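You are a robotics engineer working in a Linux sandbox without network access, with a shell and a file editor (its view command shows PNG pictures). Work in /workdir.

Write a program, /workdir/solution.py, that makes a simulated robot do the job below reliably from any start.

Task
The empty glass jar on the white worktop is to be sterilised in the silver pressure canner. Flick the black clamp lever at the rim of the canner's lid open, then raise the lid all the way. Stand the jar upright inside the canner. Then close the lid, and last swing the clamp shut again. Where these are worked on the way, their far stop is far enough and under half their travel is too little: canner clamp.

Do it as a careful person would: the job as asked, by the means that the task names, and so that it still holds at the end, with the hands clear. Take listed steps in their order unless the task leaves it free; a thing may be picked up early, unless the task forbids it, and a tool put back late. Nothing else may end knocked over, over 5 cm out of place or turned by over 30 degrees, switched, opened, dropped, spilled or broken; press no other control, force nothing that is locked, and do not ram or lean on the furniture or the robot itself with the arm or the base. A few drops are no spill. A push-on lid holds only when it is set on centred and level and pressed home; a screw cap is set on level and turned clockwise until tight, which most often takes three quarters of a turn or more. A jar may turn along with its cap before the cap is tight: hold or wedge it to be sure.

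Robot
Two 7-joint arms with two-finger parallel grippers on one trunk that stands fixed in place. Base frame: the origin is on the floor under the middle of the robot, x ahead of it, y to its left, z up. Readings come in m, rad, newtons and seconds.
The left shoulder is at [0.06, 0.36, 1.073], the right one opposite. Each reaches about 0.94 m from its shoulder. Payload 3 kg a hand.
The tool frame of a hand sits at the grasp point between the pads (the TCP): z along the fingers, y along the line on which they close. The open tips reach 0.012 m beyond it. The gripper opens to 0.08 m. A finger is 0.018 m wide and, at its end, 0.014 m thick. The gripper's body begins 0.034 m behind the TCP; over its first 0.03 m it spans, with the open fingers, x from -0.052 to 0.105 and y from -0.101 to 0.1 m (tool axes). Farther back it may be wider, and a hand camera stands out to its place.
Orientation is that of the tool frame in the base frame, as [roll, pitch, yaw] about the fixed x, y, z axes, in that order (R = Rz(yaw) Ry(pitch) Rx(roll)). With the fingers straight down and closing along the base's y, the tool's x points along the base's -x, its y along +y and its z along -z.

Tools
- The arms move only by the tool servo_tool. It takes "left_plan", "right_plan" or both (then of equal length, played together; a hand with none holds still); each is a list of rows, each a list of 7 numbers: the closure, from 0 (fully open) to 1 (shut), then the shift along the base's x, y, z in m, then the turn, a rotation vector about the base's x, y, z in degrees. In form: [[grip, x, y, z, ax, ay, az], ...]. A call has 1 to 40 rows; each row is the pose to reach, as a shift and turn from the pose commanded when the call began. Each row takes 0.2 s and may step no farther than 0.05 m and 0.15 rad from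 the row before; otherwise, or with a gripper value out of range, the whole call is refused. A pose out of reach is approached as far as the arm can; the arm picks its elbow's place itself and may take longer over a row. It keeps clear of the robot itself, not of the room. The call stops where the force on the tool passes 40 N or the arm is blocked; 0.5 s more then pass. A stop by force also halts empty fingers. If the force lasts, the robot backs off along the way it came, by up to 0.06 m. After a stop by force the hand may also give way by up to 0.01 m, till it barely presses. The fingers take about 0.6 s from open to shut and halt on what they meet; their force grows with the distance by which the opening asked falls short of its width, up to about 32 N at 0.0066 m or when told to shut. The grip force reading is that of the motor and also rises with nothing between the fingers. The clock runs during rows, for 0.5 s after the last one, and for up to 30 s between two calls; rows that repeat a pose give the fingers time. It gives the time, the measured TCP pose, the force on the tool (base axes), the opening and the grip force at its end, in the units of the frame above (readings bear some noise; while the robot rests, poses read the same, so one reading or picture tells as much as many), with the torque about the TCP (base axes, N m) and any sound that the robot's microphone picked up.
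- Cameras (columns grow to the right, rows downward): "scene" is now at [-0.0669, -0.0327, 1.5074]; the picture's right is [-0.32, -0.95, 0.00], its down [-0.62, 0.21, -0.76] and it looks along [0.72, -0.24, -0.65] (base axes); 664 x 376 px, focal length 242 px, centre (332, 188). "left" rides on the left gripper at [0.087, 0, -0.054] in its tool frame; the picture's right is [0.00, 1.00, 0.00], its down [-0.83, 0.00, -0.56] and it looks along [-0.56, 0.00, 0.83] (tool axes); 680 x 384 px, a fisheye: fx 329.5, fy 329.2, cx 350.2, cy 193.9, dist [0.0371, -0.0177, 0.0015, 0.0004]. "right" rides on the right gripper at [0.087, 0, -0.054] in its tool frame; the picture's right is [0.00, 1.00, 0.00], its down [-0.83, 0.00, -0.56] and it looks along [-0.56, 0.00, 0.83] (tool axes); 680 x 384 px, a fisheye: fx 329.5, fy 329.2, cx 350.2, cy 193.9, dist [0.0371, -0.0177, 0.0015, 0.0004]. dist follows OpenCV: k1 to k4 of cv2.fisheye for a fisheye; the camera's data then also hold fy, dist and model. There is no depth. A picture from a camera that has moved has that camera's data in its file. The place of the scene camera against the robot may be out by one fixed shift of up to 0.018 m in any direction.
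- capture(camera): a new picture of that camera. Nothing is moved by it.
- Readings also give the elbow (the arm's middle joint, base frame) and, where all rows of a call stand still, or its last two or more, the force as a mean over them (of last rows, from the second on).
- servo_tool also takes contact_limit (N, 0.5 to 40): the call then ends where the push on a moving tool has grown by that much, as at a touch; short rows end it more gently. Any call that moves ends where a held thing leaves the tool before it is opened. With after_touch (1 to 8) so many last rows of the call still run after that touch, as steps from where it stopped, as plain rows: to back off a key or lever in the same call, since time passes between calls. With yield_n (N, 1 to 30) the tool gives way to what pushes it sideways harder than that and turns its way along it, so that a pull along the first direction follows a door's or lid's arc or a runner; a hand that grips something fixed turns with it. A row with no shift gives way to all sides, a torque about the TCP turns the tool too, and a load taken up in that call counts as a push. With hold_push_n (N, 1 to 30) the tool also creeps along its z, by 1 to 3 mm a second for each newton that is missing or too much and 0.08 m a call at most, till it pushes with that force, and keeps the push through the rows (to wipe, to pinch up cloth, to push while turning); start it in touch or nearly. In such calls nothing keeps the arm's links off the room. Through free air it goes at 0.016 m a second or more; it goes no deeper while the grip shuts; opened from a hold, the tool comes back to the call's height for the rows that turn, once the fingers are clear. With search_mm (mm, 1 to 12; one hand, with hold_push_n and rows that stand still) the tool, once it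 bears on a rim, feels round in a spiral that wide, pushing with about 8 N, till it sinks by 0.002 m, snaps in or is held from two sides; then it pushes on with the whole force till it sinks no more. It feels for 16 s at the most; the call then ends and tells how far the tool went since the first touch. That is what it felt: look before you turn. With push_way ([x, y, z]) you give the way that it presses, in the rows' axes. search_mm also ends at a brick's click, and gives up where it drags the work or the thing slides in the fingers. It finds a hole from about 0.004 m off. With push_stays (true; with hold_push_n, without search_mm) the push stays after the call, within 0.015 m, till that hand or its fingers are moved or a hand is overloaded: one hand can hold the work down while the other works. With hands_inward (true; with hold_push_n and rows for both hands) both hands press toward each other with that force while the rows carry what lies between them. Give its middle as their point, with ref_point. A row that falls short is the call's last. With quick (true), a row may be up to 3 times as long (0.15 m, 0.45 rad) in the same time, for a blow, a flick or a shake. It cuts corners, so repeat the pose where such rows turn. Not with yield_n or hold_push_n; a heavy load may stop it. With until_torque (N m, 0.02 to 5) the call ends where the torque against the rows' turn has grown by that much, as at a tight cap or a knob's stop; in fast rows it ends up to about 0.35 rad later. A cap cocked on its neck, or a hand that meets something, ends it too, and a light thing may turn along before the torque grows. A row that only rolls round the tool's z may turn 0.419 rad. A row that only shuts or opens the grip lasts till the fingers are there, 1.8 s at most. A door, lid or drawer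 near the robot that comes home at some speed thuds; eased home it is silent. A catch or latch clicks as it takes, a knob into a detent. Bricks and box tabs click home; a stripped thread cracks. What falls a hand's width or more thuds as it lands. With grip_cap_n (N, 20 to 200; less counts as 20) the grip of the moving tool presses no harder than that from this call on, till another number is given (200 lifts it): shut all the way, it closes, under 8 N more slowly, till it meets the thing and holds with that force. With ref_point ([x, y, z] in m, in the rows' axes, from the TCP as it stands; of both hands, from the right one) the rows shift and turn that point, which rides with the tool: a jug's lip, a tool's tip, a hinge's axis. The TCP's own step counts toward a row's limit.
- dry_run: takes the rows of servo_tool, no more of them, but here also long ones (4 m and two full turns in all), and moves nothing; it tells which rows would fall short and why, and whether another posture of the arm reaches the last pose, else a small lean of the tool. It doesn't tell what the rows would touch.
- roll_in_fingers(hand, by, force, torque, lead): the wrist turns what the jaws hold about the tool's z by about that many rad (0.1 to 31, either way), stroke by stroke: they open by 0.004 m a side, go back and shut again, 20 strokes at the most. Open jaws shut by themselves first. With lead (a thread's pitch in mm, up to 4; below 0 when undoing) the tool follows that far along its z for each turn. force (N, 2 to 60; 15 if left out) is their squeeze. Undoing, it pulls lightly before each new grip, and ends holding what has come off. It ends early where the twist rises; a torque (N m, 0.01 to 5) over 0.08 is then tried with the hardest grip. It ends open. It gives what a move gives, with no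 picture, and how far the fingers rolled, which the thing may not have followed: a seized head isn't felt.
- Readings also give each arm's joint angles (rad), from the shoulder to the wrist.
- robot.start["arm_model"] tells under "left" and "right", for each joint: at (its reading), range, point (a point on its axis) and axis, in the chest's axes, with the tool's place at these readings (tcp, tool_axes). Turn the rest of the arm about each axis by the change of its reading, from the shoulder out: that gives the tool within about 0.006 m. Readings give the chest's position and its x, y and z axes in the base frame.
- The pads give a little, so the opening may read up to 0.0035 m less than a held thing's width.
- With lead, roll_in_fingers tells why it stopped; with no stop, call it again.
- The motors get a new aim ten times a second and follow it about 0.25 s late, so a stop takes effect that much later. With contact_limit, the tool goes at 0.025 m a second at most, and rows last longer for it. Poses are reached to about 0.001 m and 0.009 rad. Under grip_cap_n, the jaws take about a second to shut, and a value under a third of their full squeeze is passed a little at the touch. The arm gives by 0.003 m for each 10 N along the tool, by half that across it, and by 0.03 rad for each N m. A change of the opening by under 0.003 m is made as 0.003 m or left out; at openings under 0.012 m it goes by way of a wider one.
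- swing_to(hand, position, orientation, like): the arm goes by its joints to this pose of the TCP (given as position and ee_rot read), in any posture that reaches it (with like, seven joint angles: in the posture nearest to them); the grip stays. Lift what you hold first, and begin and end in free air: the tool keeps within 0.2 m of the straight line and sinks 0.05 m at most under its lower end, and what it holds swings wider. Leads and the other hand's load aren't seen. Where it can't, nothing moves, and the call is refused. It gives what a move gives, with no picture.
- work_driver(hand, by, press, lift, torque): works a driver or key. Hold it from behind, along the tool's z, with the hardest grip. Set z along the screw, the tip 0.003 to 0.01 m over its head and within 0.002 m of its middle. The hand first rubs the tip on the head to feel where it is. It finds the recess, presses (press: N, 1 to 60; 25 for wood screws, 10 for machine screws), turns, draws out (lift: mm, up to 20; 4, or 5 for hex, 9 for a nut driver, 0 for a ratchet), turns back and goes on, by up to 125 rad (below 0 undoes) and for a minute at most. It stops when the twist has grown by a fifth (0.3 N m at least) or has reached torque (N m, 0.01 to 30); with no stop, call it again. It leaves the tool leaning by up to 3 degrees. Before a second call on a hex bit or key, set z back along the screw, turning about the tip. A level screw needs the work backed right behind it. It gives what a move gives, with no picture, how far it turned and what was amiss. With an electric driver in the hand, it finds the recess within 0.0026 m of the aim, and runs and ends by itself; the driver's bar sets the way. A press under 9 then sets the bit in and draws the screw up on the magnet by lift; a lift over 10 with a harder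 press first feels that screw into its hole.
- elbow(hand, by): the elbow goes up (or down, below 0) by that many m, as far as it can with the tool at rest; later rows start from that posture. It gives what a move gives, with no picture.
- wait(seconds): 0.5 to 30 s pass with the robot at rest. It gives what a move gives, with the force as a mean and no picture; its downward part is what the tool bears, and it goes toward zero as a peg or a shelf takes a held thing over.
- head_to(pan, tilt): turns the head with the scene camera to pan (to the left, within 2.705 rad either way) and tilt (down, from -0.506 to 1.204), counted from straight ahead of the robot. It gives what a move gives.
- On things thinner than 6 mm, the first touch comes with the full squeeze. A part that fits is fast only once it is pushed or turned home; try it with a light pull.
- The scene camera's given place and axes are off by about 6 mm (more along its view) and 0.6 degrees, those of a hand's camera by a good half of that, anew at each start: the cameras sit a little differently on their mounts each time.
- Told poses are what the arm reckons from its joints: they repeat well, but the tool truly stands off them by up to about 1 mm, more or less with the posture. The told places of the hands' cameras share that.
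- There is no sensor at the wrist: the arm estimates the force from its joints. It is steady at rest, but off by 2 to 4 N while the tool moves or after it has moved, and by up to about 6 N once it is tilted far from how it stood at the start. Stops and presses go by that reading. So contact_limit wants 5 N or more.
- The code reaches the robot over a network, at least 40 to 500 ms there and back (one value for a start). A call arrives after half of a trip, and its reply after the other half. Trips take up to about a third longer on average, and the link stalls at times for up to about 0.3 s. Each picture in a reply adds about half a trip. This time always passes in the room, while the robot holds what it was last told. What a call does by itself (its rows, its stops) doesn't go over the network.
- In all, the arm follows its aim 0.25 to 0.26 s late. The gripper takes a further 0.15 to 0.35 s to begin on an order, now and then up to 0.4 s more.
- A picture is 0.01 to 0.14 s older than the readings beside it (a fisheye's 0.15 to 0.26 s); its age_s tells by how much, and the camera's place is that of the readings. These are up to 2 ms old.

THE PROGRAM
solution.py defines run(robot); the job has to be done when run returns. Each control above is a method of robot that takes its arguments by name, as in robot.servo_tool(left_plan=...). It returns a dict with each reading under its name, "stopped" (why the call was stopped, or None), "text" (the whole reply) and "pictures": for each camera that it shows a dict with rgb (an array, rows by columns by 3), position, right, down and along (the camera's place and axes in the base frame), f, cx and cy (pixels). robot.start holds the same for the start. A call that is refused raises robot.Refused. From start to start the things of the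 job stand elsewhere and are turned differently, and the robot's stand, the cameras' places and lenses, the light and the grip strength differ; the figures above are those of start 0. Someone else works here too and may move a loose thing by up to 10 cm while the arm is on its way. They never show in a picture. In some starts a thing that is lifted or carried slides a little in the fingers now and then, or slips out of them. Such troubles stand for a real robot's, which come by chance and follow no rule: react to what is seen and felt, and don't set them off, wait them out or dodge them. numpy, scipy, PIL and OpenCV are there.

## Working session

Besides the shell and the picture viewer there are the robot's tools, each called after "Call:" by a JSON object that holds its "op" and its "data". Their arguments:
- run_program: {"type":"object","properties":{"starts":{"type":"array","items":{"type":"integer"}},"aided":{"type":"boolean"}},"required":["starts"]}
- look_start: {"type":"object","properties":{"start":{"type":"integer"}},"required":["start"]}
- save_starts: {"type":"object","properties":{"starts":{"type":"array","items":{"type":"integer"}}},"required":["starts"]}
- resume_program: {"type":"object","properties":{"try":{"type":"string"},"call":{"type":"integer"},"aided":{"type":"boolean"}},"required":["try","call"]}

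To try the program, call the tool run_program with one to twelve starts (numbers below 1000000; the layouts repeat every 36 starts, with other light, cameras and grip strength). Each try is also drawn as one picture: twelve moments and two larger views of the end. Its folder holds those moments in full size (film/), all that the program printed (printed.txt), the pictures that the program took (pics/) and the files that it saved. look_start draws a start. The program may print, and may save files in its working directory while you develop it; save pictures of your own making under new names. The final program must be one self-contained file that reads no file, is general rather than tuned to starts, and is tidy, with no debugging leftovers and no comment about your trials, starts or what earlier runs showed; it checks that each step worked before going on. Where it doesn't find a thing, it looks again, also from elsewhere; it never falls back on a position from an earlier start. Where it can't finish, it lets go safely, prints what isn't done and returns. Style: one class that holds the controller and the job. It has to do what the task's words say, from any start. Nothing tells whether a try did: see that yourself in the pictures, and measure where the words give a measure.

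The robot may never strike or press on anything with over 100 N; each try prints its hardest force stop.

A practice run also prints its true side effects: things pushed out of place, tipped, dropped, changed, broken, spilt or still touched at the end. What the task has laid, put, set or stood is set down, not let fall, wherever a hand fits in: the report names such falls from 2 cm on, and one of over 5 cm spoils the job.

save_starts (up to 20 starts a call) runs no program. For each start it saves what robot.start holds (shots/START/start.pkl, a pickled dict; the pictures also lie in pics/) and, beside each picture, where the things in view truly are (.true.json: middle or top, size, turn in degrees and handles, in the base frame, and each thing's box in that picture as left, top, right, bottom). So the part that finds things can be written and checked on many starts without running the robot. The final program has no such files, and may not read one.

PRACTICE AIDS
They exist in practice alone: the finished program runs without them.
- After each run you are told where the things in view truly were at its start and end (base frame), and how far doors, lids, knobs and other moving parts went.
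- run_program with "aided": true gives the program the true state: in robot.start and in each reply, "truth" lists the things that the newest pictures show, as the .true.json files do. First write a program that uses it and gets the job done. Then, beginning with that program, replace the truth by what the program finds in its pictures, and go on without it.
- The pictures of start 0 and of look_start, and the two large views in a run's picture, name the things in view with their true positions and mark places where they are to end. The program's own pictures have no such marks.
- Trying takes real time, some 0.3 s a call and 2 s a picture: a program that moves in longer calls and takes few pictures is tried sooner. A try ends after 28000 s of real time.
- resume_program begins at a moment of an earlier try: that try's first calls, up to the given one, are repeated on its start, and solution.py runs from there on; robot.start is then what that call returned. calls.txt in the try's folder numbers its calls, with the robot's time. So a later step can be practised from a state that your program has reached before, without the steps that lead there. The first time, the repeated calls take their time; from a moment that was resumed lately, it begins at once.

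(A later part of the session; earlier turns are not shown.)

```bash
cd /workdir; wc dev/final.py; sed -n 1,420p dev/final.py
```

```text
  795  3845 35236 dev/final.py
"""Opens the pressure canner, stands the glass jar in it and shuts it again.

Things are found by fitting their outlines to the pictures of the hand cameras.
The left hand works the clamp and moves the lid by its knob over the lowest part
of its arc. Higher up the knob faces the wall, so there the right hand leads the
lid by its edge. After every step the canner is inspected, and what is seen
decides which step comes next.

Lengths are in metres and angles in degrees; a pose is (place, rotation matrix).
"""

from collections import Counter

import cv2
import numpy as np
from scipy.spatial.transform import Rotation


# Geometry

def turn(axis, degrees):
    return Rotation.from_euler(axis, degrees, degrees=True).as_matrix()


def down(yaw=0, pitch=0):
    """The tool with its fingers down, pitched forward and then yawed."""
    return turn("z", yaw) @ turn("y", 180 - pitch)


def bearing(way):
    return np.degrees(np.arctan2(way[..., 1], way[..., 0]))


def distance(one, other):
    """The level distance between two places."""
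    return np.linalg.norm(np.asarray(one)[..., :2] - np.asarray(other)[..., :2], axis=-1)


def at_height(place, z):
    return np.array([place[0], place[1], z])


def between(start, end, step):
    """Poses on the straight way from start to end, each within one row of the last."""
    shift = end[0] - start[0]
    twist = Rotation.from_matrix(end[1] @ start[1].T).as_rotvec()
    count = 1 + int(max(np.linalg.norm(shift) / step, np.linalg.norm(twist) / 0.13))
    return [(start[0] + shift * part, Rotation.from_rotvec(twist * part).as_matrix() @ start[1])
            for part in np.linspace(0, 1, count + 1)[1:]]


def grid(spans, counts):
    axes = [np.linspace(-span, span, count) for span, count in zip(spans, counts)]
    return np.stack(np.meshgrid(*axes, indexing="ij"), -1).reshape(-1, len(spans))


# Outlines: arrays of short edges, run anticlockwise round the darker side as seen from above

def line(corners, pieces=1):
    corners = np.array(corners, float)
    marks = np.linspace(0, len(corners) - 1, (len(corners) - 1) * pieces + 1)
    points = np.stack([np.interp(marks, np.arange(len(corners)), axis) for axis in corners.T], -1)
    return np.stack([points[:-1], points[1:]], 1)


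def arc(radius, z, pieces, start=0, end=360):
    angles = np.radians(np.linspace(start, end, pieces + 1))
    return line([(radius * np.cos(a), radius * np.sin(a), z) for a in angles])


def rectangle(back, front, half_width, z):
    corners = [(front, -half_width), (front, half_width), (back, half_width), (back, -half_width)]
    return line([(x, y, z) for x, y in corners + corners[:1]], 6)


def band(edges, half_width):
    """The two borders of a level band along these edges."""
    across = np.cross(edges[:, 1] - edges[:, 0], [0, 0, 1])
    across *= half_width / np.linalg.norm(across, axis=1, keepdims=True)
    return np.concatenate([edges + across[:, None], (edges - across[:, None])[:, ::-1]])


def mirrored(edges):
    return edges[:, ::-1] * [1, -1, 1]


def placed(edges, places, yaws):
    """A copy of the outline for each place and yaw."""
    angles = np.radians(yaws)[:, None, None]
    cos, sin = np.cos(angles), np.sin(angles)
    x, y, z = np.moveaxis(edges, -1, 0)
    return np.stack([cos * x - sin * y + places[:, 0, None, None],
                     sin * x + cos * y + places[:, 1, None, None],
                     z + np.zeros_like(angles)], -1)


# The robot
HANDS = ("left", "right")
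SHOULDER = {"left": np.array([0.06, 0.36, 1.073]), "right": np.array([0.06, -0.36, 1.073])}
PARK = {"left": np.array([0.33, 0.44, 1.33]), "right": np.array([0.33, -0.42, 1.33])}
PARK_POSTURE = [0.47, -0.86, -0.34, 2.06, -0.26, 1.9, 0.16]
SIDE_POSE = (np.array([0.42, -0.32, 1.28]), down(90, 45))
SIDE_POSTURE = [-1.99, 1.18, 2.31, 2.26, -0.1, 1.39, -1.02]
HAND_LENGTH, WRIST_OFFSET, ARM_LENGTH = 0.207, 0.088, 0.703
WIDE = 0.08
FINGER = np.concatenate([
    line([(0.0086, 0.049, -0.0048), (0.0086, 0.049, 0.0072)], 10),
    line([(0.0086, 0.041, -0.0136), (0.0086, 0.048, -0.0068)], 8),
    line([(0.0086, 0.0541, 0.0072), (0.0086, 0.0541, -0.0048)], 6),
    line([(0.0086, 0.057, -0.0091), (0.0086, 0.065, -0.021)], 6),
    line([(0.0086, 0.0498, 0.0084), (0.0086, 0.0533, 0.0084)], 4)])
FINGERS = np.concatenate([FINGER, mirrored(FINGER)])

# The canner, from its axis with x toward the hinge; heights count from the floor of the room
HINGE = np.array([0.125, 0, 1.075])
KNOB = np.array([-0.05, 0, 1.105])
LID_EDGE = np.array([-0.05, -0.093, 1.078])
CLAMP = np.array([-0.1305, 0, 1.107])
CLAMP_STOP, LID_STOP, LID_AJAR = 90, 100, 30
LID_THICKNESS, POT_FLOOR = 0.013, 0.006
HANDLE = band(line([(0.041, 0.12, 1.041), (0.028, 0.1405, 1.041), (0, 0.149, 1.041),
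                    (-0.028, 0.1405, 1.041), (-0.041, 0.12, 1.041)], 4), 0.0052)
POT_RIM = arc(0.11, 1.07, 72)
OPEN_CANNER = np.concatenate([POT_RIM, HANDLE, mirrored(HANDLE)])
SHUT_CANNER = np.concatenate([arc(0.1173, 1.0795, 72), arc(0.0173, 1.1105, 24) + [KNOB[0], 0, 0],
                              HANDLE, mirrored(HANDLE)])
LID_UNDERSIDE = arc(0.1173, 1.071, 60, 90, 290)
LEVER = np.concatenate([rectangle(-0.007, 0.031, 0.0068, z) for z in (1.084, 1.09)]
                       + [rectangle(-0.0185, 0.0185, 0.0035, z) for z in (1.09, 1.1115)])

# The jar on the worktop, with x toward the camera: edges of the glass and its bare silhouette
JAR_INNER = np.concatenate([arc(0.0305, 1.018, 16, 125, -125), arc(0.03, 0.902, 6, 55, -55)])
JAR_OUTER = np.concatenate([arc(0.0375, 0.902, 10, -70, 70), arc(0.0348, 1.018, 14, 60, 300)])
JAR_WALL = np.concatenate([line([(0, 0.0345, 0.935), (0, 0.0345, 0.985)], 5),
                           line([(0, 0.03, 0.908), (0, 0.03, 0.928)], 2)])
JAR_ENDS = np.concatenate([arc(0.0325, 1.016, 28), arc(0.035, 0.902, 12, -80, 80)])
JAR_SIDE = line([(0, 0.0365, 0.915), (0, 0.0365, 0.995)], 7)

# Heights of the tool
NECK_Z, LIFT_Z, HOVER_Z, CARRY_Z, LOOK_Z = 1.014, 1.045, 1.06, 1.21, 1.25
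# Above this height the wrist keeps in front of the hinge, clear of the wall cupboard
CUPBOARD_Z, CUPBOARD_X = 1.255, 0.07
CANNER_LOOKOUTS = [("left", (0.36, 0.25, 1.36)), ("right", (0.36, -0.2, 1.36)),
                   ("left", (0.4, 0.5, 1.36))]
JAR_LOOKOUTS = [("right", (-0.13, -0.3, LOOK_Z)), ("right", (-0.05, -0.48, LOOK_Z)),
                ("left", (-0.13, 0.3, LOOK_Z)), ("right", (-0.03, -0.24, LOOK_Z))]
ATTEMPTS = 6


# Vision

def prepare(picture, camera_shift=0):
    """A picture's camera data with the images that outlines are matched against."""
    view = dict(picture, position=np.add(picture["position"], camera_shift))
    rgb = np.asarray(picture["rgb"], np.float32)
    view["grey"] = cv2.GaussianBlur(np.log(rgb.mean(2) + 12), (0, 0), 0.8)
    colour = cv2.GaussianBlur(np.log(rgb + 12), (0, 0), 0.8)
    dx, dy = cv2.Sobel(colour, -1, 1, 0, scale=1 / 8), cv2.Sobel(colour, -1, 0, 1, scale=1 / 8)
    cos, sin, strength = (cv2.GaussianBlur(part.mean(2), (0, 0), 1.5)
                          for part in (dx * dx - dy * dy, 2 * dx * dy, dx * dx + dy * dy))
    view["slope_cos"], view["slope_sin"] = cos / (strength + 1.44e-4), sin / (strength + 1.44e-4)
    return view


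def project(view, edges):
    """Where the edges lie in the picture, and which way they run there."""
    rays = edges - view["position"]
    x, y, z = (rays @ np.asarray(view[axis]) for axis in ("right", "down", "along"))
    if "dist" in view:
        radius = np.hypot(x, y) + 1e-9
        angle = np.arctan2(radius, z)
        scale = angle * np.polyval([*view["dist"][::-1], 1], angle * angle) / radius
    else:
        scale = 1 / np.maximum(z, 1e-3)
    ends = np.stack([view["cx"] + view["f"] * scale * x,
                     view["cy"] + view.get("fy", view["f"]) * scale * y], -1)
    run = ends[..., 1, :] - ends[..., 0, :]
    return ends.mean(-2), np.arctan2(run[..., 1], run[..., 0])


def sample(image, pixels):
    return cv2.remap(image, pixels.astype(np.float32) - 0.5, None, cv2.INTER_LINEAR,
                     borderValue=np.nan)


def contrast(view, edges, gap, scale):
    """For each edge, from -1 to 1: how much brighter the picture is outside it than inside."""
    pixels, angles = project(view, edges)
    across = gap * np.stack([-np.sin(angles), np.cos(angles)], -1)
    step = sample(view["grey"], pixels + across) - sample(view["grey"], pixels - across)
    return np.tanh(np.nan_to_num(step) / scale)


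def alignment(view, edges):
    """For each edge, from -1 to 1: how well the picture's own edges run along it."""
    pixels, angles = project(view, edges)
    return -np.nan_to_num(sample(view["slope_cos"], pixels) * np.cos(2 * angles)
                          + sample(view["slope_sin"], pixels) * np.sin(2 * angles))


def search(score, seeds, levels):
    """Coarse-to-fine search for the best score; a level is (spans, counts, gap, kept)."""
    best = np.atleast_2d(seeds)
    for spans, counts, gap, kept in levels:
        guesses = (best[:, None] + grid(spans, counts)).reshape(-1, best.shape[1])
        batches = np.array_split(guesses, 1 + len(guesses) // 2000)
        scores = np.concatenate([score(batch, gap) for batch in batches])
        best = guesses[np.argsort(-scores)[:kept]]
    return best[0], scores.max()


def fit_camera(view, pose):
    """How far a hand's camera sits from its told place, in tool axes, by the open fingers."""
    def score(shifts, gap):
        edges = pose[0] + (FINGERS - shifts[:, None, None]) @ pose[1].T
        return contrast(view, edges, gap, 0.8).mean(1)

    levels = [((0.01,) * 3, (21,) * 3, 2.5, 1), ((0.0015,) * 3, (7,) * 3, 1.5, 1),
              ((0.0005,) * 3, (7,) * 3, 1, 1)]
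    return search(score, np.zeros(3), levels)[0]


def fit_outline(view, outline, seed, levels, scale=0.3):
    """The (x, y, yaw) at which a dark outline matches best, and its score."""
    def score(guesses, gap):
        return contrast(view, placed(outline, guesses, guesses[:, 2]), gap, scale).mean(1)

    return search(score, seed, levels)


def spot_canner(views):
    """The canner's rough (x, y, yaw) from afar, or None."""
    levels = [((0.26, 0.55, 0), (53, 111, 1), 3, 200), ((0, 0, 45), (1, 1, 13), 3, 20),
              ((0.006, 0.006, 4), (5, 5, 3), 2, 1)]
    fits = [fit_outline(view, outline[::2], (0.6, 0, 0), levels)
            for view in views for outline in (SHUT_CANNER, OPEN_CANNER)]
    canner, score = max(fits, key=lambda fit: fit[1])
    return canner if score > 0.42 else None


def fit_canner(view, outline, rough):
    levels = [((0.12, 0.12, 0), (49, 49, 1), 4, 1), ((0.008, 0.008, 20), (9, 9, 21), 2.5, 1),
              ((0.002, 0.002, 2), (7, 7, 7), 1.5, 1), ((0.0006, 0.0006, 0.6), (5, 5, 5), 1.2, 1)]
    return fit_outline(view, outline, rough, levels)


def fit_jar(view, places, in_pot=False):
    """The likeliest of these places for the upright jar, refined, and its score."""
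    def facing(ends, side, guesses):
        yaws = bearing(view["position"][:2] - guesses)
        graze = np.degrees(np.arcsin(0.035 / np.maximum(distance(view["position"], guesses), 0.035)))
        parts = [placed(ends, guesses, yaws), placed(side, guesses, yaws - graze),
                 placed(mirrored(side), guesses, yaws + graze)]
        return np.concatenate(parts, 1) + [0, 0, POT_FLOOR * in_pot]

    def glass(guesses, gap):
        edges = facing(np.concatenate([JAR_OUTER, JAR_INNER]), JAR_WALL, guesses)
        steps = contrast(view, edges, gap, 0.1)
        if in_pot:
            steps[:, :len(JAR_OUTER)] = abs(steps[:, :len(JAR_OUTER)])
        return steps.mean(1)

    def whole(guesses, gap):
        silhouette = alignment(view, facing(JAR_ENDS, JAR_SIDE, guesses)).mean(1)
        return (glass(guesses, gap) + silhouette) / 2

    rough, score = search(whole, places, [((0, 0), (1, 1), 2, 20), ((0.001, 0.001), (3, 3), 2, 1)])
    return search(glass, rough, [((0.003, 0.003), (13, 13), 1.5, 1)])[0], score


class CannerJob:
    """The controller of both arms and the job. A step that fails raises RuntimeError."""

    def __init__(self, robot):
        self.robot = robot
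        self.readings = robot.start
        self.aim = {hand: self.pose(hand) for hand in HANDS}
        self.closure = dict.fromkeys(HANDS, 0.0)
        self.sideways = False
        pictures = robot.start["pictures"]
        self.camera_shift = {hand: fit_camera(prepare(pictures[hand]), self.pose(hand))
                             for hand in HANDS}
        self.canner = spot_canner([prepare(pictures["scene"])]
                                  + [self.view(hand, pictures[hand]) for hand in HANDS])
        self.clamp_angle = 0
        self.lid_open = self.lid_at_stop = self.loaded = False

    # The job

    def run(self):
        steps = [("open the clamp", lambda: self.swing_clamp(CLAMP_STOP)),
                 ("raise the lid", self.open_lid),
                 ("stand the jar in the canner", self.stand_jar),
                 ("close the lid", self.close_lid),
                 ("shut the clamp", lambda: self.swing_clamp(0))]
        attempts = Counter()
        done = 0
        try:
            while True:
                self.inspect()
                done = self.steps_done()
                if done == len(steps) or attempts[done] == ATTEMPTS:
                    break
                attempts[done] += 1
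                name, step = steps[done]
                try:
                    step()
                except RuntimeError as trouble:
                    print(f"Could not {name} yet: {trouble}")
                    self.let_go()
        except RuntimeError as trouble:
            print(f"Cannot go on: {trouble}")
        self.let_go()
        left = [name for name, _ in steps[done:]]
        print("Not done: " + ", ".join(left) if left else "Done: the jar stands in the clamped canner")

    def steps_done(self):
        if self.loaded:
            return 3 if self.lid_open else 4 if self.clamp_angle > 5 else 5
        if self.lid_open:
            return 2 if self.lid_at_stop else 1
        return 1 if self.clamp_angle > CLAMP_STOP - 10 else 0

    def let_go(self):
        """Frees both hands and parks them, as far as they can be moved."""
        for action in (self.withdraw, self.park):
            for hand in HANDS:
                try:
                    if not self.parked(hand):
                        action(hand)
                except RuntimeError as trouble:
                    print(f"Could not draw the {hand} hand back: {trouble}")

    # The canner

    def inspect(self):
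        """Measures the canner, and seeks it anew if it isn't where it was."""
        lookouts = list(CANNER_LOOKOUTS)
        while self.canner is None or not self.measure_canner():
            if not lookouts:
                raise RuntimeError("the canner is not to be seen")
            self.canner = spot_canner([self.look(*lookouts.pop(0))])

    def measure_canner(self):
        """Reads the canner's place, lid, clamp and load from above; tells whether it was seen."""
        for _ in range(3):
            expected = self.canner
            view = self.look("left", self.on_canner((-0.105, 0, 1.22)), expected[2])
            shut, shut_score = fit_canner(view, SHUT_CANNER, expected)
            opened, open_score = fit_canner(view, OPEN_CANNER, expected)
            if max(shut_score, open_score) < 0.45:
                return False
            self.lid_open = open_score > shut_score
            self.canner = opened if self.lid_open else shut
            if distance(self.canner, expected) < 0.015:
                break
        if self.lid_open:
            places = grid((0.072, 0.072), (73, 73))
            places = self.canner[:2] + places[distance(places, (0, 0)) < 0.073]
            self.loaded = fit_jar(view, places, in_pot=True)[1] > 0.5
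        else:
            seed = (*self.on_canner(CLAMP)[:2], self.canner[2] + CLAMP_STOP / 2)
            lever, _ = fit_outline(view, LEVER, seed, [((0, 0, 65), (1, 1, 131), 2.5, 1)], 1.5)
            self.clamp_angle = lever[2] - self.canner[2]
            self.lid_at_stop = False
        return True

    def on_canner(self, point):
        return at_height(self.canner, 0) + np.asarray(point) @ turn("z", self.canner[2]).T

    def on_lid(self, point, angle):
        return self.on_canner(HINGE + (point - HINGE) @ turn("y", angle).T)

    # The clamp

    def swing_clamp(self, goal):
        """Takes the lever by its wing and turns it against its stop."""
        wing = self.on_canner(CLAMP)
        square = self.canner[2] - 180
        way = np.sign(goal - self.clamp_angle)
        self.glide("left", [wing + (0, 0, 0.035)], square + self.clamp_angle, opening=0.04)
        self.reach_in("left", (wing, down(square + self.clamp_angle)), "the clamp")
        width = self.grip("left", 0)
        if not 0.004 < width < 0.018:
            raise RuntimeError("the fingers missed the clamp")
        self.move("left", [(wing, down(square + angle))
                           for angle in np.linspace(self.clamp_angle, goal + 3 * way, 21)[1:]])
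        # A stiff lever pries the fingers apart and lags behind them.
        lag = np.degrees(np.arcsin(np.clip((self.opening("left") - width) / 0.018, 0, 0.25)))
        if lag > 3:
            self.move("left", [(wing, down(square + goal + (3 + lag) * way))])
        self.withdraw("left")

    # The lid

    def open_lid(self):
        self.turn_sideways()
        if self.lid_open:
            self.take_edge(self.sight_lid(LID_STOP - 10))
        else:
            self.take_knob(0)
            try:
                self.move("left", [self.knob_pose(angle) for angle in range(2, LID_AJAR + 1, 2)])
                self.face_edge(LID_AJAR)
                self.take_edge(LID_AJAR)
                self.pinch_edge()
            except RuntimeError:
                self.lower_by_knob()
                raise
            self.withdraw("left")
            self.park("left")
        try:
            self.lead_by_edge(LID_STOP - 4)
        except RuntimeError:
            self.pass_to_knob()
            self.lower_by_knob()
            raise
        self.rest_on_stop()

    def close_lid(self):
```

```bash
cd /workdir; cat dev/tail.py; cat dev/build.sh; cat dev/d2.py; cat dev/summ.py
```

```text
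# ---- development tail
import pickle, sys
LOG=[]; SAVED=[]; TR={}
def log(*a): LOG.append(' '.join(map(str,a)))
_print=print
def print(*a):
    log('PRINT',*a); _print(' '.join(map(str,a))[:150])
def stack():
    f=sys._getframe(2); n=[]
    while f:
        if f.f_code.co_name not in('run','servo','call','move','glide','<lambda>','<module>','capture','look','inspect') and f.f_globals is globals(): n.append(f.f_code.co_name)
        f=f.f_back
    return '<'.join(n[:2])
def r1(x,k=1): return np.round(np.asarray(x,float),k).tolist()
def true_canner():
    l=TR.get('canner lid')
    if not l: return None
    yaw=np.degrees(np.arctan2(-l['axis'][0],l['axis'][1])); return np.r_[(np.array(l['pivot'])-turn('z',yaw)@HINGE)[:2],yaw]
_fj=fit_jar
def fit_jar(view,places,in_pot=False):
    j,s=_fj(view,places,in_pot); t=TR.get('cream jar')
    log('   JAR',stack(),'score %.2f'%s,r1(j,3),'err',t and r1((j-t['centre'][:2])*1000),t and (t['centre'],t.get('tilt')))
    return j,s
_fo=fit_outline
def fit_outline(view,outline,seed,levels,scale=0.3):
    c,s=_fo(view,outline,seed,levels,scale); t=true_canner()
    nm={id(SHUT_CANNER):'shut',id(OPEN_CANNER):'open',id(POT_RIM):'rim',id(LEVER):'lever'}.get(id(outline),'coarse')
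    if nm=='lever': log('   FIT lever %.2f'%s,r1(c[2]),'true',TR.get('canner clamp',{}).get('now'))
    else: log('   FIT',nm,'%.2f'%s,r1(c,3),'err',t is not None and r1((c-t)*[1000,1000,1]),'lid',TR.get('canner lid',{}).get('now'))
    return c,s
class Dev(CannerJob):
    def note(s,d):
        for t in d.get('truth',[]) or []:
            if 'size' in t or 'pivot' in t: TR[t['name']]=t
    def __init__(s,robot):
        s.note(robot.start); super().__init__(robot); log('shift',{h:r1(v*1000) for h,v in s.camera_shift.items()})
    def call(s,control,**kw):
        d=super().call(control,**kw); s.note(d)
        if 'camera' in kw:
            c=kw['camera']; SAVED.append((stack(),c,{k:v for k,v in d['pictures'][c].items() if k!='rgb'},d.get('truth'),s.pose(c),s.opening(c),s.camera_shift[c],s.canner))
        elif 'hand' in kw: log('swing',d['t'],d['right_position'],d['right_joint angles'],d['stopped'])
        return d
    def servo(s,h,poses,**o):
        super().servo(h,poses,**o); d=s.readings; p,R=s.pose(h); e=(p-poses[-1][0])*1000
        log(('!!' if d['stopped'] or np.linalg.norm(e)>8 else '')+stack(),d['t'],h[0],r1(p,3),'err',r1(e),r1(np.degrees(Rotation.from_matrix(R@poses[-1][1].T).magnitude())),'F',d[h+'_contact_force'],'op',d[h+'_opening'],d[h+'_grip_force'],'q',r1(d[h+'_joint angles'],2),(d['stopped'] or '')[:110],d.get('heard','') or '',*[l[:250] for l in d['text'].split('\n') if 'out of reach' in l])
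    def lid_angle(s):
        a=super().lid_angle(); log('   LID',a,'true',TR.get('canner lid',{}).get('now')); return a
def run(robot):
    try: Dev(robot).run()
    finally:
        pickle.dump((SAVED,[]),open('caps.pkl','wb')); open('log.txt','w').write('\n'.join(LOG))
#!/bin/sh
cd /workdir; if [ "$1" = final ]; then cp dev/final.py solution.py; else cat dev/final.py dev/tail.py > solution.py; fi
python -c "import solution"; rm -rf __pycache__
import glob,pickle,os,numpy as np,cv2
from PIL import Image
import final as F
def load(run):
    saved,_=pickle.load(open(run+'/caps.pkl','rb'))
    files=[f for f in sorted(glob.glob(run+'/pics/*.png')) if not os.path.basename(f).startswith('000_')]
    out=[]
    for (name,c,meta,truth,pose,op,shift,canner),f in zip(saved,files):
        p=dict(meta); p['rgb']=np.array(Image.open(f).convert('RGB'))
        out.append(dict(name=name,cam=c,pic=p,shift=pose[1]@shift,truth={t['name']:t for t in truth or []},pose=pose,opening=op,file=f,canner=canner))
    return out
def view(x): return F.prepare(x['pic'],x['shift'])
def runs(pat): return sorted(glob.glob('/workdir/runs/'+pat+'_*'),key=lambda r:int(r.split('start')[-1]))
def job(x):
    j=F.CannerJob.__new__(F.CannerJob); j.canner=x['canner']; return j
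import sys,glob,re,numpy as np
def nums(s): return [float(x) for x in re.findall(r'-?\d+\.?\d*',s)]
for r in sorted(glob.glob('/workdir/runs/'+sys.argv[1]+'_*'),key=lambda r:int(r.split('start')[-1])):
    L=open(r+'/log.txt').read().split('\n'); o=[r.split('_')[-1]]
    fit=[];lev=[];jar=[];lid=[];odd=[];F=0;rim=[];Fw=''
    for i,l in enumerate(L):
        if 'FIT shut' in l:
            a,b=nums(l),nums(L[i+1]); w=a if a[0]>b[0] else b; fit.append((w[0],min(a[0],b[0]),np.hypot(*w[4:6]) if len(w)>5 else 0))
        if 'FIT lever' in l: a=nums(l); lev.append(f'{a[1]:.0f}/{a[2]:.0f}' if len(a)>2 else f'{a[1]:.0f}')
        if 'FIT rim' in l: a=nums(l); rim.append(f'{a[0]:.2f}/{np.hypot(*a[4:6]):.0f}' if len(a)>5 else f'{a[0]:.2f}')
        if 'JAR' in l:
            a=nums(l); e=np.hypot(*a[3:5]) if len(a)>4 else 0; jar.append(l.split()[1][0]+f'{a[0]:.2f}'+(f'/{e:.0f}' if e<50 else ''))
        if 'LID' in l: lid.append('/'.join(f'{x:g}' for x in nums(l)) or 'x')
        m=re.search(r' F \[(.*?)\]',l)
        if m:
            f=np.linalg.norm(nums(m.group(1)))
            if f>F: F,Fw=f,l.split()[0]
        if l.startswith('!!') and not re.match('!!(set_down|rest_on|lower_by)',l) or 'PRINT Co' in l or 'PRINT N' in l or 'thud' in l or 'PRINT Ca' in l or 'out of reach' in l: odd.append(re.sub(r' q \[.*?\]','',l)[:190])
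    sd=[nums(l)[3] for l in L if re.match('(!!)?set_down',l)]
    fit=np.array(fit)
    print(*o,f'fit>{fit[:,0].min():.2f} other<{fit[:,1].max():.2f} e{fit[:,2].max():.1f} lever',*lev,'| jar',*jar,'| rim',*rim,'| lid',*lid,'| set',*sd,f'| F{F:.0f}',Fw)
    for l in odd: print('      ',l)
    big=[l for l in L if not l.startswith('!!') and ' err [' in l and ' F [' in l and np.linalg.norm(nums(re.search(r' err \[(.*?)\]',l).group(1)))>3.2]
    for l in big[:4]: print('    ~ ',re.sub(r' q \[.*?\]','',l)[:150])
    Q=np.array([nums(re.search(r' q \[(.*?)\]',l).group(1)) for l in L if ' q [' in l])
    lo=np.array([-2.862,-1.728,-2.862,0.105,-2.862,-0.576,-3.648]); hi=np.array([2.862,1.728,2.862,3.037,2.862,3.124,2.077])
    m=np.minimum(Q-lo,hi-Q).min(0)
    if m.min()<0.15: print('     joint margin',m.round(2))
```

```bash
cd /workdir; sed -n 420,800p dev/final.py
```

```text
    def close_lid(self):
        self.turn_sideways()
        self.take_edge(self.sight_lid(LID_STOP))
        try:
            self.pass_to_knob()
        except RuntimeError:
            self.withdraw("left")
            self.park("left")
            self.lead_by_edge(LID_STOP - 4)
            self.rest_on_stop()
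            raise
        self.lower_by_knob()

    def knob_pose(self, angle):
        return self.on_lid(KNOB, angle), down(self.canner[2])

    def edge_pose(self, angle, back=0, skew=None):
        """The right hand's pose round the lid's edge, or that far back from it."""
        skew = (self.edge_skew() if skew is None else skew) * np.clip((angle - 40) / 55, 0, 1)
        turned = turn("z", self.canner[2]) @ turn("y", angle - 90) @ down(90 - skew, 90)
        return self.on_lid(LID_EDGE, angle) - back * turned[:, 2], turned

    def edge_skew(self):
        """How far the fingers point out of the raised lid's plane.

        This keeps the wrist in reach and off the cupboard, and shows the camera the lid's underside.
        """
        return next((skew for skew in (25, 30, 35)
                     if self.in_reach("right", self.edge_pose(LID_STOP + 3, skew=skew))), 40)

    def held_angle(self, hand, point):
        """The lid's angle as told by the hand that holds it at this point."""
        angles = np.arange(0, LID_STOP + 0.5, 0.5)
        place = self.pose(hand)[0]
        return min(angles, key=lambda angle: np.linalg.norm(self.on_lid(point, angle) - place))

    def take_knob(self, angle):
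        knob, turned = self.knob_pose(angle)
        self.move("left", [(knob + (-0.08, 0.08, 0.09), turned), (knob + (0, 0, 0.045), turned)],
                  opening=0.06)
        self.reach_in("left", (knob, turned), "the lid")
        if not 0.025 < self.grip("left", 0) < 0.04:
            raise RuntimeError("the fingers missed the lid's knob")

    def lower_by_knob(self):
        """Takes the right hand off the lid and eases the lid home."""
        self.withdraw("right")
        if self.opening("left") > 0.02:
            start = self.held_angle("left", KNOB)
            self.move("left", [self.knob_pose(angle) for angle in np.arange(start, 3, -2)])
            self.move("left", [self.knob_pose(angle) for angle in np.arange(min(start, 3), -2, -0.5)],
                      touch=7)
        self.withdraw("left")

    def face_edge(self, angle):
        place, turned = self.edge_pose(angle, back=0.06)
        self.move("right", [(self.beside_lid(place), turned), (place, turned)],
                  opening=0.05, settle=2)

    def beside_lid(self, place):
        return np.array([min(place[0], self.canner[0] - 0.05), place[1] - 0.03, LOOK_Z])

    def lid_angle(self):
        """The open lid's angle, as the right hand sees it from the side."""
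        view = self.capture("right")
        angles = np.arange(65, LID_STOP + 6, 0.5)
        outlines = np.array([self.on_lid(LID_UNDERSIDE, angle) for angle in angles])
        scores = alignment(view, outlines).mean(1)
        if scores.max() < 0.35:
            raise RuntimeError("the lid is not seen standing open")
        return min(angles[scores.argmax()], LID_STOP)

    def sight_lid(self, expected):
        self.face_edge(expected)
        return self.lid_angle()

    def take_edge(self, angle):
        self.move("right", [self.edge_pose(angle, back=0.035)])
        self.reach_in("right", self.edge_pose(angle), "the lid")

    def pinch_edge(self):
        if not 0.007 < self.grip("right", 0, force=20) < 0.02:
            raise RuntimeError("the fingers missed the lid's edge")

    def lead_by_edge(self, goal):
        """Leads the lid along its arc, loose between the fingers so as not to drag the canner."""
        skew = np.radians(self.edge_skew())
        self.grip("right", LID_THICKNESS / np.cos(skew) + 0.024 * np.tan(skew) + 0.006)
        start = self.held_angle("right", LID_EDGE)
        angles = np.linspace(start, goal, 2 + int(abs(goal - start) / 3))
        self.move("right", [self.edge_pose(angle) for angle in angles[1:]])

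    def rest_on_stop(self):
        angles = np.arange(LID_STOP - 3.5, LID_STOP + 1.6, 0.5)
        self.move("right", [self.edge_pose(angle) for angle in angles], touch=5)
        self.grip("right", 0.05)
        self.move("right", [self.edge_pose(LID_STOP, back=0.06)], settle=2)
        self.lid_at_stop = self.lid_angle() > LID_STOP - 5
        self.withdraw("right")

    def pass_to_knob(self):
        self.lead_by_edge(LID_AJAR)
        self.pinch_edge()
        self.take_knob(LID_AJAR)

    # The jar

    def stand_jar(self):
        jar = self.find_jar()
        by_distance = sorted(HANDS, key=lambda hand: distance(SHOULDER[hand], jar))
        for hand in by_distance:
            if self.reaches_down(hand, jar) and self.reaches_down(hand, self.canner):
                self.load_jar(hand, jar)
                return
        self.bring_jar_near(by_distance[0], jar)

    def find_jar(self):
        """Looks over the worktop beside the canner, and again from nearer where in doubt."""
        for hand, offset in JAR_LOOKOUTS:
            lookout = self.on_canner(offset)
            for needed in (0.55, 0.48):
                places = (self.canner[0] - 0.025, lookout[1]) + grid((0.225, 0.3), (151, 201))
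                places = places[distance(places, self.canner) > 0.15]
                jar, score = fit_jar(self.look(hand, lookout), places)
                if score > needed:
                    return jar
                if score < 0.38:
                    break
                lookout = (np.clip(jar[0] - 0.1, 0.35, self.canner[0] - 0.03), jar[1], LOOK_Z)
        raise RuntimeError("the jar is not seen standing on the worktop")

    def sight_jar(self, hand, expected, tolerance):
        jar, score = fit_jar(self.capture(hand), expected + grid((0.045, 0.045), (61, 61)))
        if score < 0.35 or distance(jar, expected) > tolerance:
            raise RuntimeError("the jar is no longer where it was seen")
        return jar

    def shaft(self, jar):
        """Where the hand can rise and sink near the jar, clear of the cupboard and the handles."""
        aside = jar[1] - self.canner[1]
        return np.array([min(jar[0], self.canner[0] - 0.01),
                         self.canner[1] + np.copysign(max(abs(aside), 0.22), aside)])

    def pick_jar(self, hand, jar):
        """Takes the jar by its neck from above and lifts it off the worktop."""
        # The camera's side of the hand is turned away from the canner; a hand that
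        # has to lean does so about the line on which its fingers close.
        yaw = bearing(jar - SHOULDER[hand][:2])
        if self.reaches_down(hand, jar):
            yaw += np.clip(bearing(self.canner[:2] - jar) - yaw, -105, 105)
        shaft = self.shaft(jar)
        self.park_other(hand)
        self.glide(hand, [at_height(shaft, CARRY_Z), at_height(shaft, HOVER_Z + 0.01),
                          at_height(jar, HOVER_Z)], yaw, opening=WIDE, settle=2)
        jar = self.sight_jar(hand, jar, 0.012)
        lifted, turned = self.hover(hand, at_height(jar, LIFT_Z), yaw)
        self.move(hand, [(lifted, turned)])
        self.move(hand, [(at_height(jar, NECK_Z), turned)], touch=7)
        if self.pose(hand)[0][2] > NECK_Z + 0.007:
            raise RuntimeError("the fingers came down on the jar")
        self.sight_jar(hand, jar, 0.008)
        self.grip(hand, 0)
        self.check_hold(hand)
        self.move(hand, [(lifted, turned)], step=0.015)
        self.check_hold(hand)

    def holds_jar(self, hand):
        return self.opening(hand) > 0.058 and self.readings[f"{hand}_grip_force"] > 3

    def check_hold(self, hand):
        if not self.holds_jar(hand):
            raise RuntimeError("the jar is not in the fingers")

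    def set_down(self, hand):
        """Lowers the jar till it stands and lets go of it."""
        place, turned = self.aim[hand]
        for _ in range(3):
            self.move(hand, [(at_height(place, NECK_Z - 0.01), turned)], touch=6)
            if self.pose(hand)[0][2] < NECK_Z + 0.02:
                break
        self.withdraw(hand)

    def bring_jar_near(self, hand, jar):
        """Moves the jar to the canner's side, where both hands reach it."""
        goal = self.on_canner((-0.06, np.copysign(0.27, jar[1] - self.canner[1]), LIFT_Z))
        self.pick_jar(hand, jar)
        try:
            self.move(hand, [(goal, self.aim[hand][1])], step=0.03)
        except RuntimeError:
            if self.holds_jar(hand):
                self.set_down(hand)
            raise
        self.set_down(hand)

    def load_jar(self, hand, jar):
        self.pick_jar(hand, jar)
        shaft = self.shaft(jar)
        try:
            self.glide(hand, [at_height(shaft, LIFT_Z), at_height(shaft, CARRY_Z)], step=0.03)
            self.centre_over_pot(hand)
            self.glide(hand, [at_height(self.canner, HOVER_Z - 0.005)], step=0.03)
        except RuntimeError:
            if self.holds_jar(hand):
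                self.glide(hand, [at_height(self.aim[hand][0], CARRY_Z), at_height(shaft, CARRY_Z),
                                  at_height(shaft, LIFT_Z)], step=0.03)
                self.set_down(hand)
            raise
        self.set_down(hand)

    def centre_over_pot(self, hand):
        """Brings the jar over the pot's mouth, which leaves the hand little room."""
        levels = [((0.12, 0.12, 0), (49, 49, 1), 4, 5), ((0.006, 0.006, 0), (13, 13, 1), 2.5, 1),
                  ((0.002, 0.002, 0), (9, 9, 1), 1.5, 1)]
        for _ in range(3):
            expected = self.canner
            self.glide(hand, [at_height(expected, CARRY_Z)], step=0.03, settle=2)
            self.check_hold(hand)
            rim, score = fit_outline(self.capture(hand), POT_RIM, expected, levels)
            if score < 0.38:
                break
            self.canner = rim
            if distance(rim, expected) < 0.01:
                return
        raise RuntimeError("the pot's mouth is not seen under the jar")

    # The controller

    def pose(self, hand):
        return (np.array(self.readings[f"{hand}_position"]),
                Rotation.from_euler("xyz", self.readings[f"{hand}_ee_rot"]).as_matrix())

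    def opening(self, hand):
        return self.readings[f"{hand}_opening"]

    def call(self, control, **arguments):
        try:
            return control(**arguments)
        except self.robot.Refused as refusal:
            raise RuntimeError(f"the robot refused: {refusal}") from refusal

    def servo(self, hand, poses, **options):
        place, turned = self.aim[hand]
        rows = [[self.closure[hand], *(goal - place),
                 *Rotation.from_matrix(rotation @ turned.T).as_rotvec(degrees=True)]
                for goal, rotation in poses]
        options[f"{hand}_plan"] = np.array(rows).tolist()
        self.readings = self.call(self.robot.servo_tool, **options)
        self.aim[hand] = self.pose(hand) if self.readings["stopped"] else poses[-1]

    def grip(self, hand, opening, force=200):
        """Drives the fingers to this opening and tells where they came to rest."""
        self.closure[hand] = 1 - opening / WIDE
        self.servo(hand, [self.aim[hand]] * 2, grip_cap_n=force)
        return self.opening(hand)

    def move(self, hand, poses, opening=None, step=0.04, settle=0, touch=None):
        """Leads the hand through the poses, or till it meets a force of touch newtons."""
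        if opening is not None:
            self.closure[hand] = 1 - opening / WIDE
        path = [pose for start, end in zip([self.aim[hand]] + poses, poses)
                for pose in between(start, end, step)]
        path += path[-1:] * settle
        options = {"contact_limit": touch} if touch else {}
        for first in range(0, len(path), 20):
            self.servo(hand, path[first:first + 20], **options)
            stopped = self.readings["stopped"]
            if stopped and touch and "force" in stopped:
                return
            if stopped:
                raise RuntimeError(stopped)
            (place, turned), (goal, rotation) = self.pose(hand), self.aim[hand]
            if (np.linalg.norm(goal - place) > 0.008
                    or Rotation.from_matrix(rotation @ turned.T).magnitude() > 0.15):
                self.aim[hand] = place, turned
                raise RuntimeError(f"the {hand} hand fell short of its aim")

    def reach_in(self, hand, pose, thing):
        """Puts the open fingers round a thing, feeling for anything in their way."""
        for _ in range(2):
            self.move(hand, [pose], touch=8)
            if np.linalg.norm(self.pose(hand)[0] - pose[0]) < 0.005:
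                return
        raise RuntimeError(f"the fingers ran into {thing}")

    def in_reach(self, hand, pose):
        axis = pose[1][:, 2]
        arm = pose[0] - HAND_LENGTH * axis - SHOULDER[hand]
        across = np.linalg.norm(np.cross(arm, axis))
        return np.hypot(arm @ axis, across - WRIST_OFFSET) < ARM_LENGTH

    def reaches_down(self, hand, place):
        return self.in_reach(hand, (at_height(place, HOVER_Z - 0.005), down()))

    def hover(self, hand, place, yaw):
        """The pose with the fingers down, leaning outward as the reach and the cupboard demand."""
        outward = turn("z", bearing(place - SHOULDER[hand]))
        cupboard = np.inf if self.canner is None else self.canner[0] + CUPBOARD_X
        for lean in range(41):
            turned = outward @ turn("y", -lean) @ outward.T @ down(yaw)
            wrist = place - HAND_LENGTH * turned[:, 2]
            if self.in_reach(hand, (place, turned)) and (wrist[0] < cupboard or wrist[2] < CUPBOARD_Z):
                break
        return place, turned

    def glide(self, hand, places, yaw=None, step=0.04, **options):
        """Leads the hovering hand through the places, turning to yaw on the way to the first."""
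        place, turned = self.aim[hand]
        *_, sin, cos = Rotation.from_matrix(turned @ down().T).as_quat()
        # Yaws count within the span that the wrist can turn through.
        present = (2 * np.degrees(np.arctan2(sin, cos)) + 215) % 360 - 215
        yaw = present if yaw is None else yaw
        marks = [np.append(place, present)] + [np.append(goal, yaw) for goal in places]
        poses = []
        for start, end in zip(marks, marks[1:]):
            count = 1 + int(max(np.linalg.norm(end[:3] - start[:3]) / step, abs(end[3] - start[3]) / 7))
            poses += [self.hover(hand, mark[:3], mark[3])
                      for mark in np.linspace(start, end, count + 1)[1:]]
        self.move(hand, poses, step=step, **options)

    def withdraw(self, hand):
        """Lets go and takes the hand back into the free room above the worktop."""
        self.grip(hand, min(self.opening(hand) + 0.03, WIDE))
        place, turned = self.aim[hand]
        if hand == "right" and self.sideways:
            if np.linalg.norm(place - SIDE_POSE[0]) > 0.01:
                back = np.clip(place[1] - self.canner[1] + 0.15, 0, 0.06)
                clear = place - back * turned[:, 2]
                self.move(hand, [(clear, turned), (self.beside_lid(clear), turned), SIDE_POSE])
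        elif place[2] < CARRY_Z + 0.005:
            clear = place + (0, 0, 0.05)
            front = np.array([min(clear[0], self.canner[0] - 0.01), clear[1], clear[2]])
            self.glide(hand, [clear, front, at_height(front, max(clear[2], CARRY_Z + 0.01))], step=0.025)

    def parked(self, hand):
        return np.linalg.norm(self.aim[hand][0] - PARK[hand]) < 0.01

    def park(self, hand):
        if hand == "right" and self.sideways:
            self.swing((PARK["right"], down()), PARK_POSTURE)
            self.sideways = False
        elif not self.parked(hand):
            self.glide(hand, [PARK[hand]], 0)

    def park_other(self, hand):
        self.park("left" if hand == "right" else "right")

    def turn_sideways(self):
        """Gives the right arm the posture in which its fingers point across to the left."""
        self.park("right")
        self.swing(SIDE_POSE, SIDE_POSTURE)
        self.sideways = True

    def swing(self, pose, posture):
        self.park("left")
        self.readings = self.call(self.robot.swing_to, hand="right", position=pose[0].tolist(),
                                  orientation=Rotation.from_matrix(pose[1]).as_euler("xyz").tolist(),
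                                  like=posture)
        self.aim["right"] = self.pose("right")
        if np.linalg.norm(self.aim["right"][0] - pose[0]) > 0.01:
            raise RuntimeError("the right arm did not swing round")

    def view(self, hand, picture):
        return prepare(picture, self.pose(hand)[1] @ self.camera_shift[hand])

    def capture(self, hand):
        return self.view(hand, self.call(self.robot.capture, camera=hand)["pictures"][hand])

    def look(self, hand, place, yaw=0):
        self.park_other(hand)
        self.glide(hand, [place], yaw, opening=WIDE, settle=2)
        self.aim[hand] = self.pose(hand)
        return self.capture(hand)


def run(robot):
    CannerJob(robot).run()
```

```bash
cd /workdir; grep -n "FIT" runs/013_start33/log.txt | cut -c1-140; ls runs/013_start33/pics | head -50; echo; grep -n -B6 -A6 "set_down" runs/013_start4/log.txt | cut -c1-260
```

```text
1:   FIT coarse 0.60 [0.563, 0.024, 0.0] err [13.0, -15.0, 0.0] lid -0.0
2:   FIT coarse 0.54 [0.563, 0.023, 0.0] err [13.0, -16.0, 0.0] lid -0.0
3:   FIT coarse 0.64 [0.553, 0.04, 0.0] err [3.0, 1.0, 0.0] lid -0.0
4:   FIT coarse 0.41 [0.553, 0.037, 0.0] err [3.0, -2.0, 0.0] lid -0.0
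5:   FIT coarse 0.57 [0.547, 0.04, 0.0] err [-3.0, 1.0, 0.0] lid -0.0
6:   FIT coarse 0.35 [0.543, 0.037, 3.5] err [-7.0, -2.0, 3.5] lid -0.0
10:   FIT shut 0.50 [0.552, 0.04, 0.3] err [1.7, 0.6, 0.3] lid -0.0
11:   FIT open 0.32 [0.552, 0.039, -0.367] err [1.9, 0.3, -0.4] lid -0.0
12:   FIT lever 0.23 -0.7 true 0.0
22:   FIT shut 0.47 [0.552, 0.039, 1.267] err [2.3, 0.1, 0.1] lid -0.0
23:   FIT open 0.30 [0.553, 0.038, 0.6] err [2.9, -0.2, -0.5] lid -0.0
24:   FIT lever 0.28 90.3 true 90.0
49:   FIT shut 0.35 [0.555, 0.039, 0.9] err [4.7, 0.8, -0.2] lid 100.0
50:   FIT open 0.74 [0.554, 0.039, 1.267] err [3.6, 0.8, 0.1] lid 100.0
63:   FIT shut 0.36 [0.555, 0.039, 0.9] err [5.0, 0.7, -0.2] lid 100.0
64:   FIT open 0.75 [0.554, 0.039, 1.267] err [3.6, 0.4, 0.1] lid 100.0
79:   FIT rim 0.62 [0.548, 0.039, 1.267] err [-1.9, 0.9, 0.1] lid 100.0
86:   FIT shut 0.31 [0.553, 0.039, 1.267] err [3.2, 0.5, 0.1] lid 100.0
87:   FIT open 0.74 [0.553, 0.039, 1.267] err [3.4, 0.6, 0.1] lid 100.0
111:   FIT shut 0.47 [0.552, 0.039, 1.267] err [2.5, -0.4, 0.1] lid -0.0
112:   FIT open 0.31 [0.553, 0.039, 0.9] err [2.7, -0.4, -0.2] lid -0.0
113:   FIT lever 0.27 91.3 true 90.0
123:   FIT shut 0.45 [0.554, 0.039, 1.2] err [1.5, 0.6, 0.1] lid -0.0
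124:   FIT open 0.31 [0.554, 0.039, 0.967] err [2.2, 0.9, -0.2] lid -0.0
125:   FIT lever 0.24 1.2 true -0.0
000_left.json
000_left.png
000_right.json
000_right.png
000_scene.json
000_scene.png
004_left.json
004_left.png
018_left.json
018_left.png
045_right.json
045_right.png
052_left.json
052_left.png
056_right.json
056_right.png
060_right.json
060_right.png
067_left.json
067_left.png
070_right.json
070_right.png
074_right.json
074_right.png
077_right.json
077_right.png
083_right.json
083_right.png
092_left.json
092_left.png
097_right.json
097_right.png
120_left.json
120_left.png
132_left.json
132_left.png

74-grip<pick_jar 141.1 r [0.636, -0.181, 1.015] err [0.5, -0.2, 1.3] 0.3 F [0.5, -2.5, 1.4] op 0.0657 40.5 q [0.58, 0.22, -0.3, 1.94, 0.08, 0.99, -1.72]  
75-pick_jar<load_jar 142.4 r [0.636, -0.182, 1.045] err [0.1, -0.5, -0.4] 0.3 F [2.2, -3.0, -1.3] op 0.0657 40.8 q [0.58, 0.19, -0.3, 1.9, 0.07, 1.05, -1.71]  
76-load_jar<stand_jar 145.5 r [0.484, -0.181, 1.21] err [0.3, -0.5, 0.1] 0.3 F [3.4, -3.1, -4.0] op 0.065 37.7 q [0.62, -0.33, -0.18, 2.06, -0.06, 1.4, -1.52]  
77-centre_over_pot<load_jar 149.0 r [0.494, 0.153, 1.21] err [0.1, -0.0, -0.1] 0.3 F [1.2, -3.1, -2.9] op 0.0648 36.6 q [0.87, 0.4, 0.0, 1.16, 0.0, 1.58, -1.1]  
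78-   FIT rim 0.69 [0.497, 0.153, 0.3] err [0.4, 2.0, 0.3] lid 100.0
79-load_jar<stand_jar 151.2 r [0.498, 0.153, 1.055] err [0.2, -0.2, 0.2] 0.3 F [-0.6, -1.9, -1.9] op 0.0648 36.4 q [0.85, 0.4, 0.02, 1.56, -0.01, 1.18, -1.1]  
80:!!set_down<load_jar 153.2 r [0.498, 0.153, 1.033] err [0.6, 0.2, 29.1] 0.3 F [-0.7, -2.8, -2.1] op 0.0648 36.3 q [0.84, 0.42, 0.03, 1.59, -0.01, 1.13, -1.1] stopped in row 2 (right hand): the force on the tool changed by as much as was asked; the commanded 
81-grip<withdraw 154.4 r [0.498, 0.153, 1.033] err [0.0, 0.1, 0.2] 0.0 F [0.3, -3.1, 0.8] op 0.0798 0.1 q [0.84, 0.42, 0.03, 1.59, -0.01, 1.13, -1.1]  
82:withdraw<set_down 157.1 r [0.487, 0.152, 1.219] err [-0.8, -0.8, -0.9] 0.4 F [0.4, -4.6, -0.1] op 0.0798 0.0 q [0.84, 0.4, 0.06, 1.14, -0.03, 1.61, -1.08]  
83-park<park_other 161.4 r [0.33, -0.42, 1.33] err [-0.5, -0.5, -0.1] 0.2 F [1.9, -2.3, 1.2] op 0.0798 0.1 q [0.28, -0.82, -0.25, 2.07, -0.19, 1.87, 0.05]  
84-measure_canner 164.1 l [0.393, 0.153, 1.22] err [0.3, 0.5, -0.5] 0.2 F [-0.6, 0.9, 1.0] op 0.08 0.0 q [0.18, -0.55, 0.29, 2.21, 0.15, 1.47, 0.42]  
85-   FIT shut 0.32 [0.499, 0.151, 2.6] err [2.1, 0.0, 2.6] lid 100.0
86-   FIT open 0.74 [0.494, 0.153, 0.3] err [-3.2, 1.7, 0.3] lid 100.0
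87-   JAR measure_canner score 0.76 [0.493, 0.155] err [-5.2, 1.2] ([0.498, 0.154, 0.965], 0)
88-park<swing 167.3 l [0.33, 0.44, 1.33] err [-0.3, 0.3, -0.5] 0.5 F [-1.0, -1.7, 1.4] op 0.08 0.1 q [0.06, -0.78, -0.18, 2.07, -0.13, 1.84, -0.1]  
```

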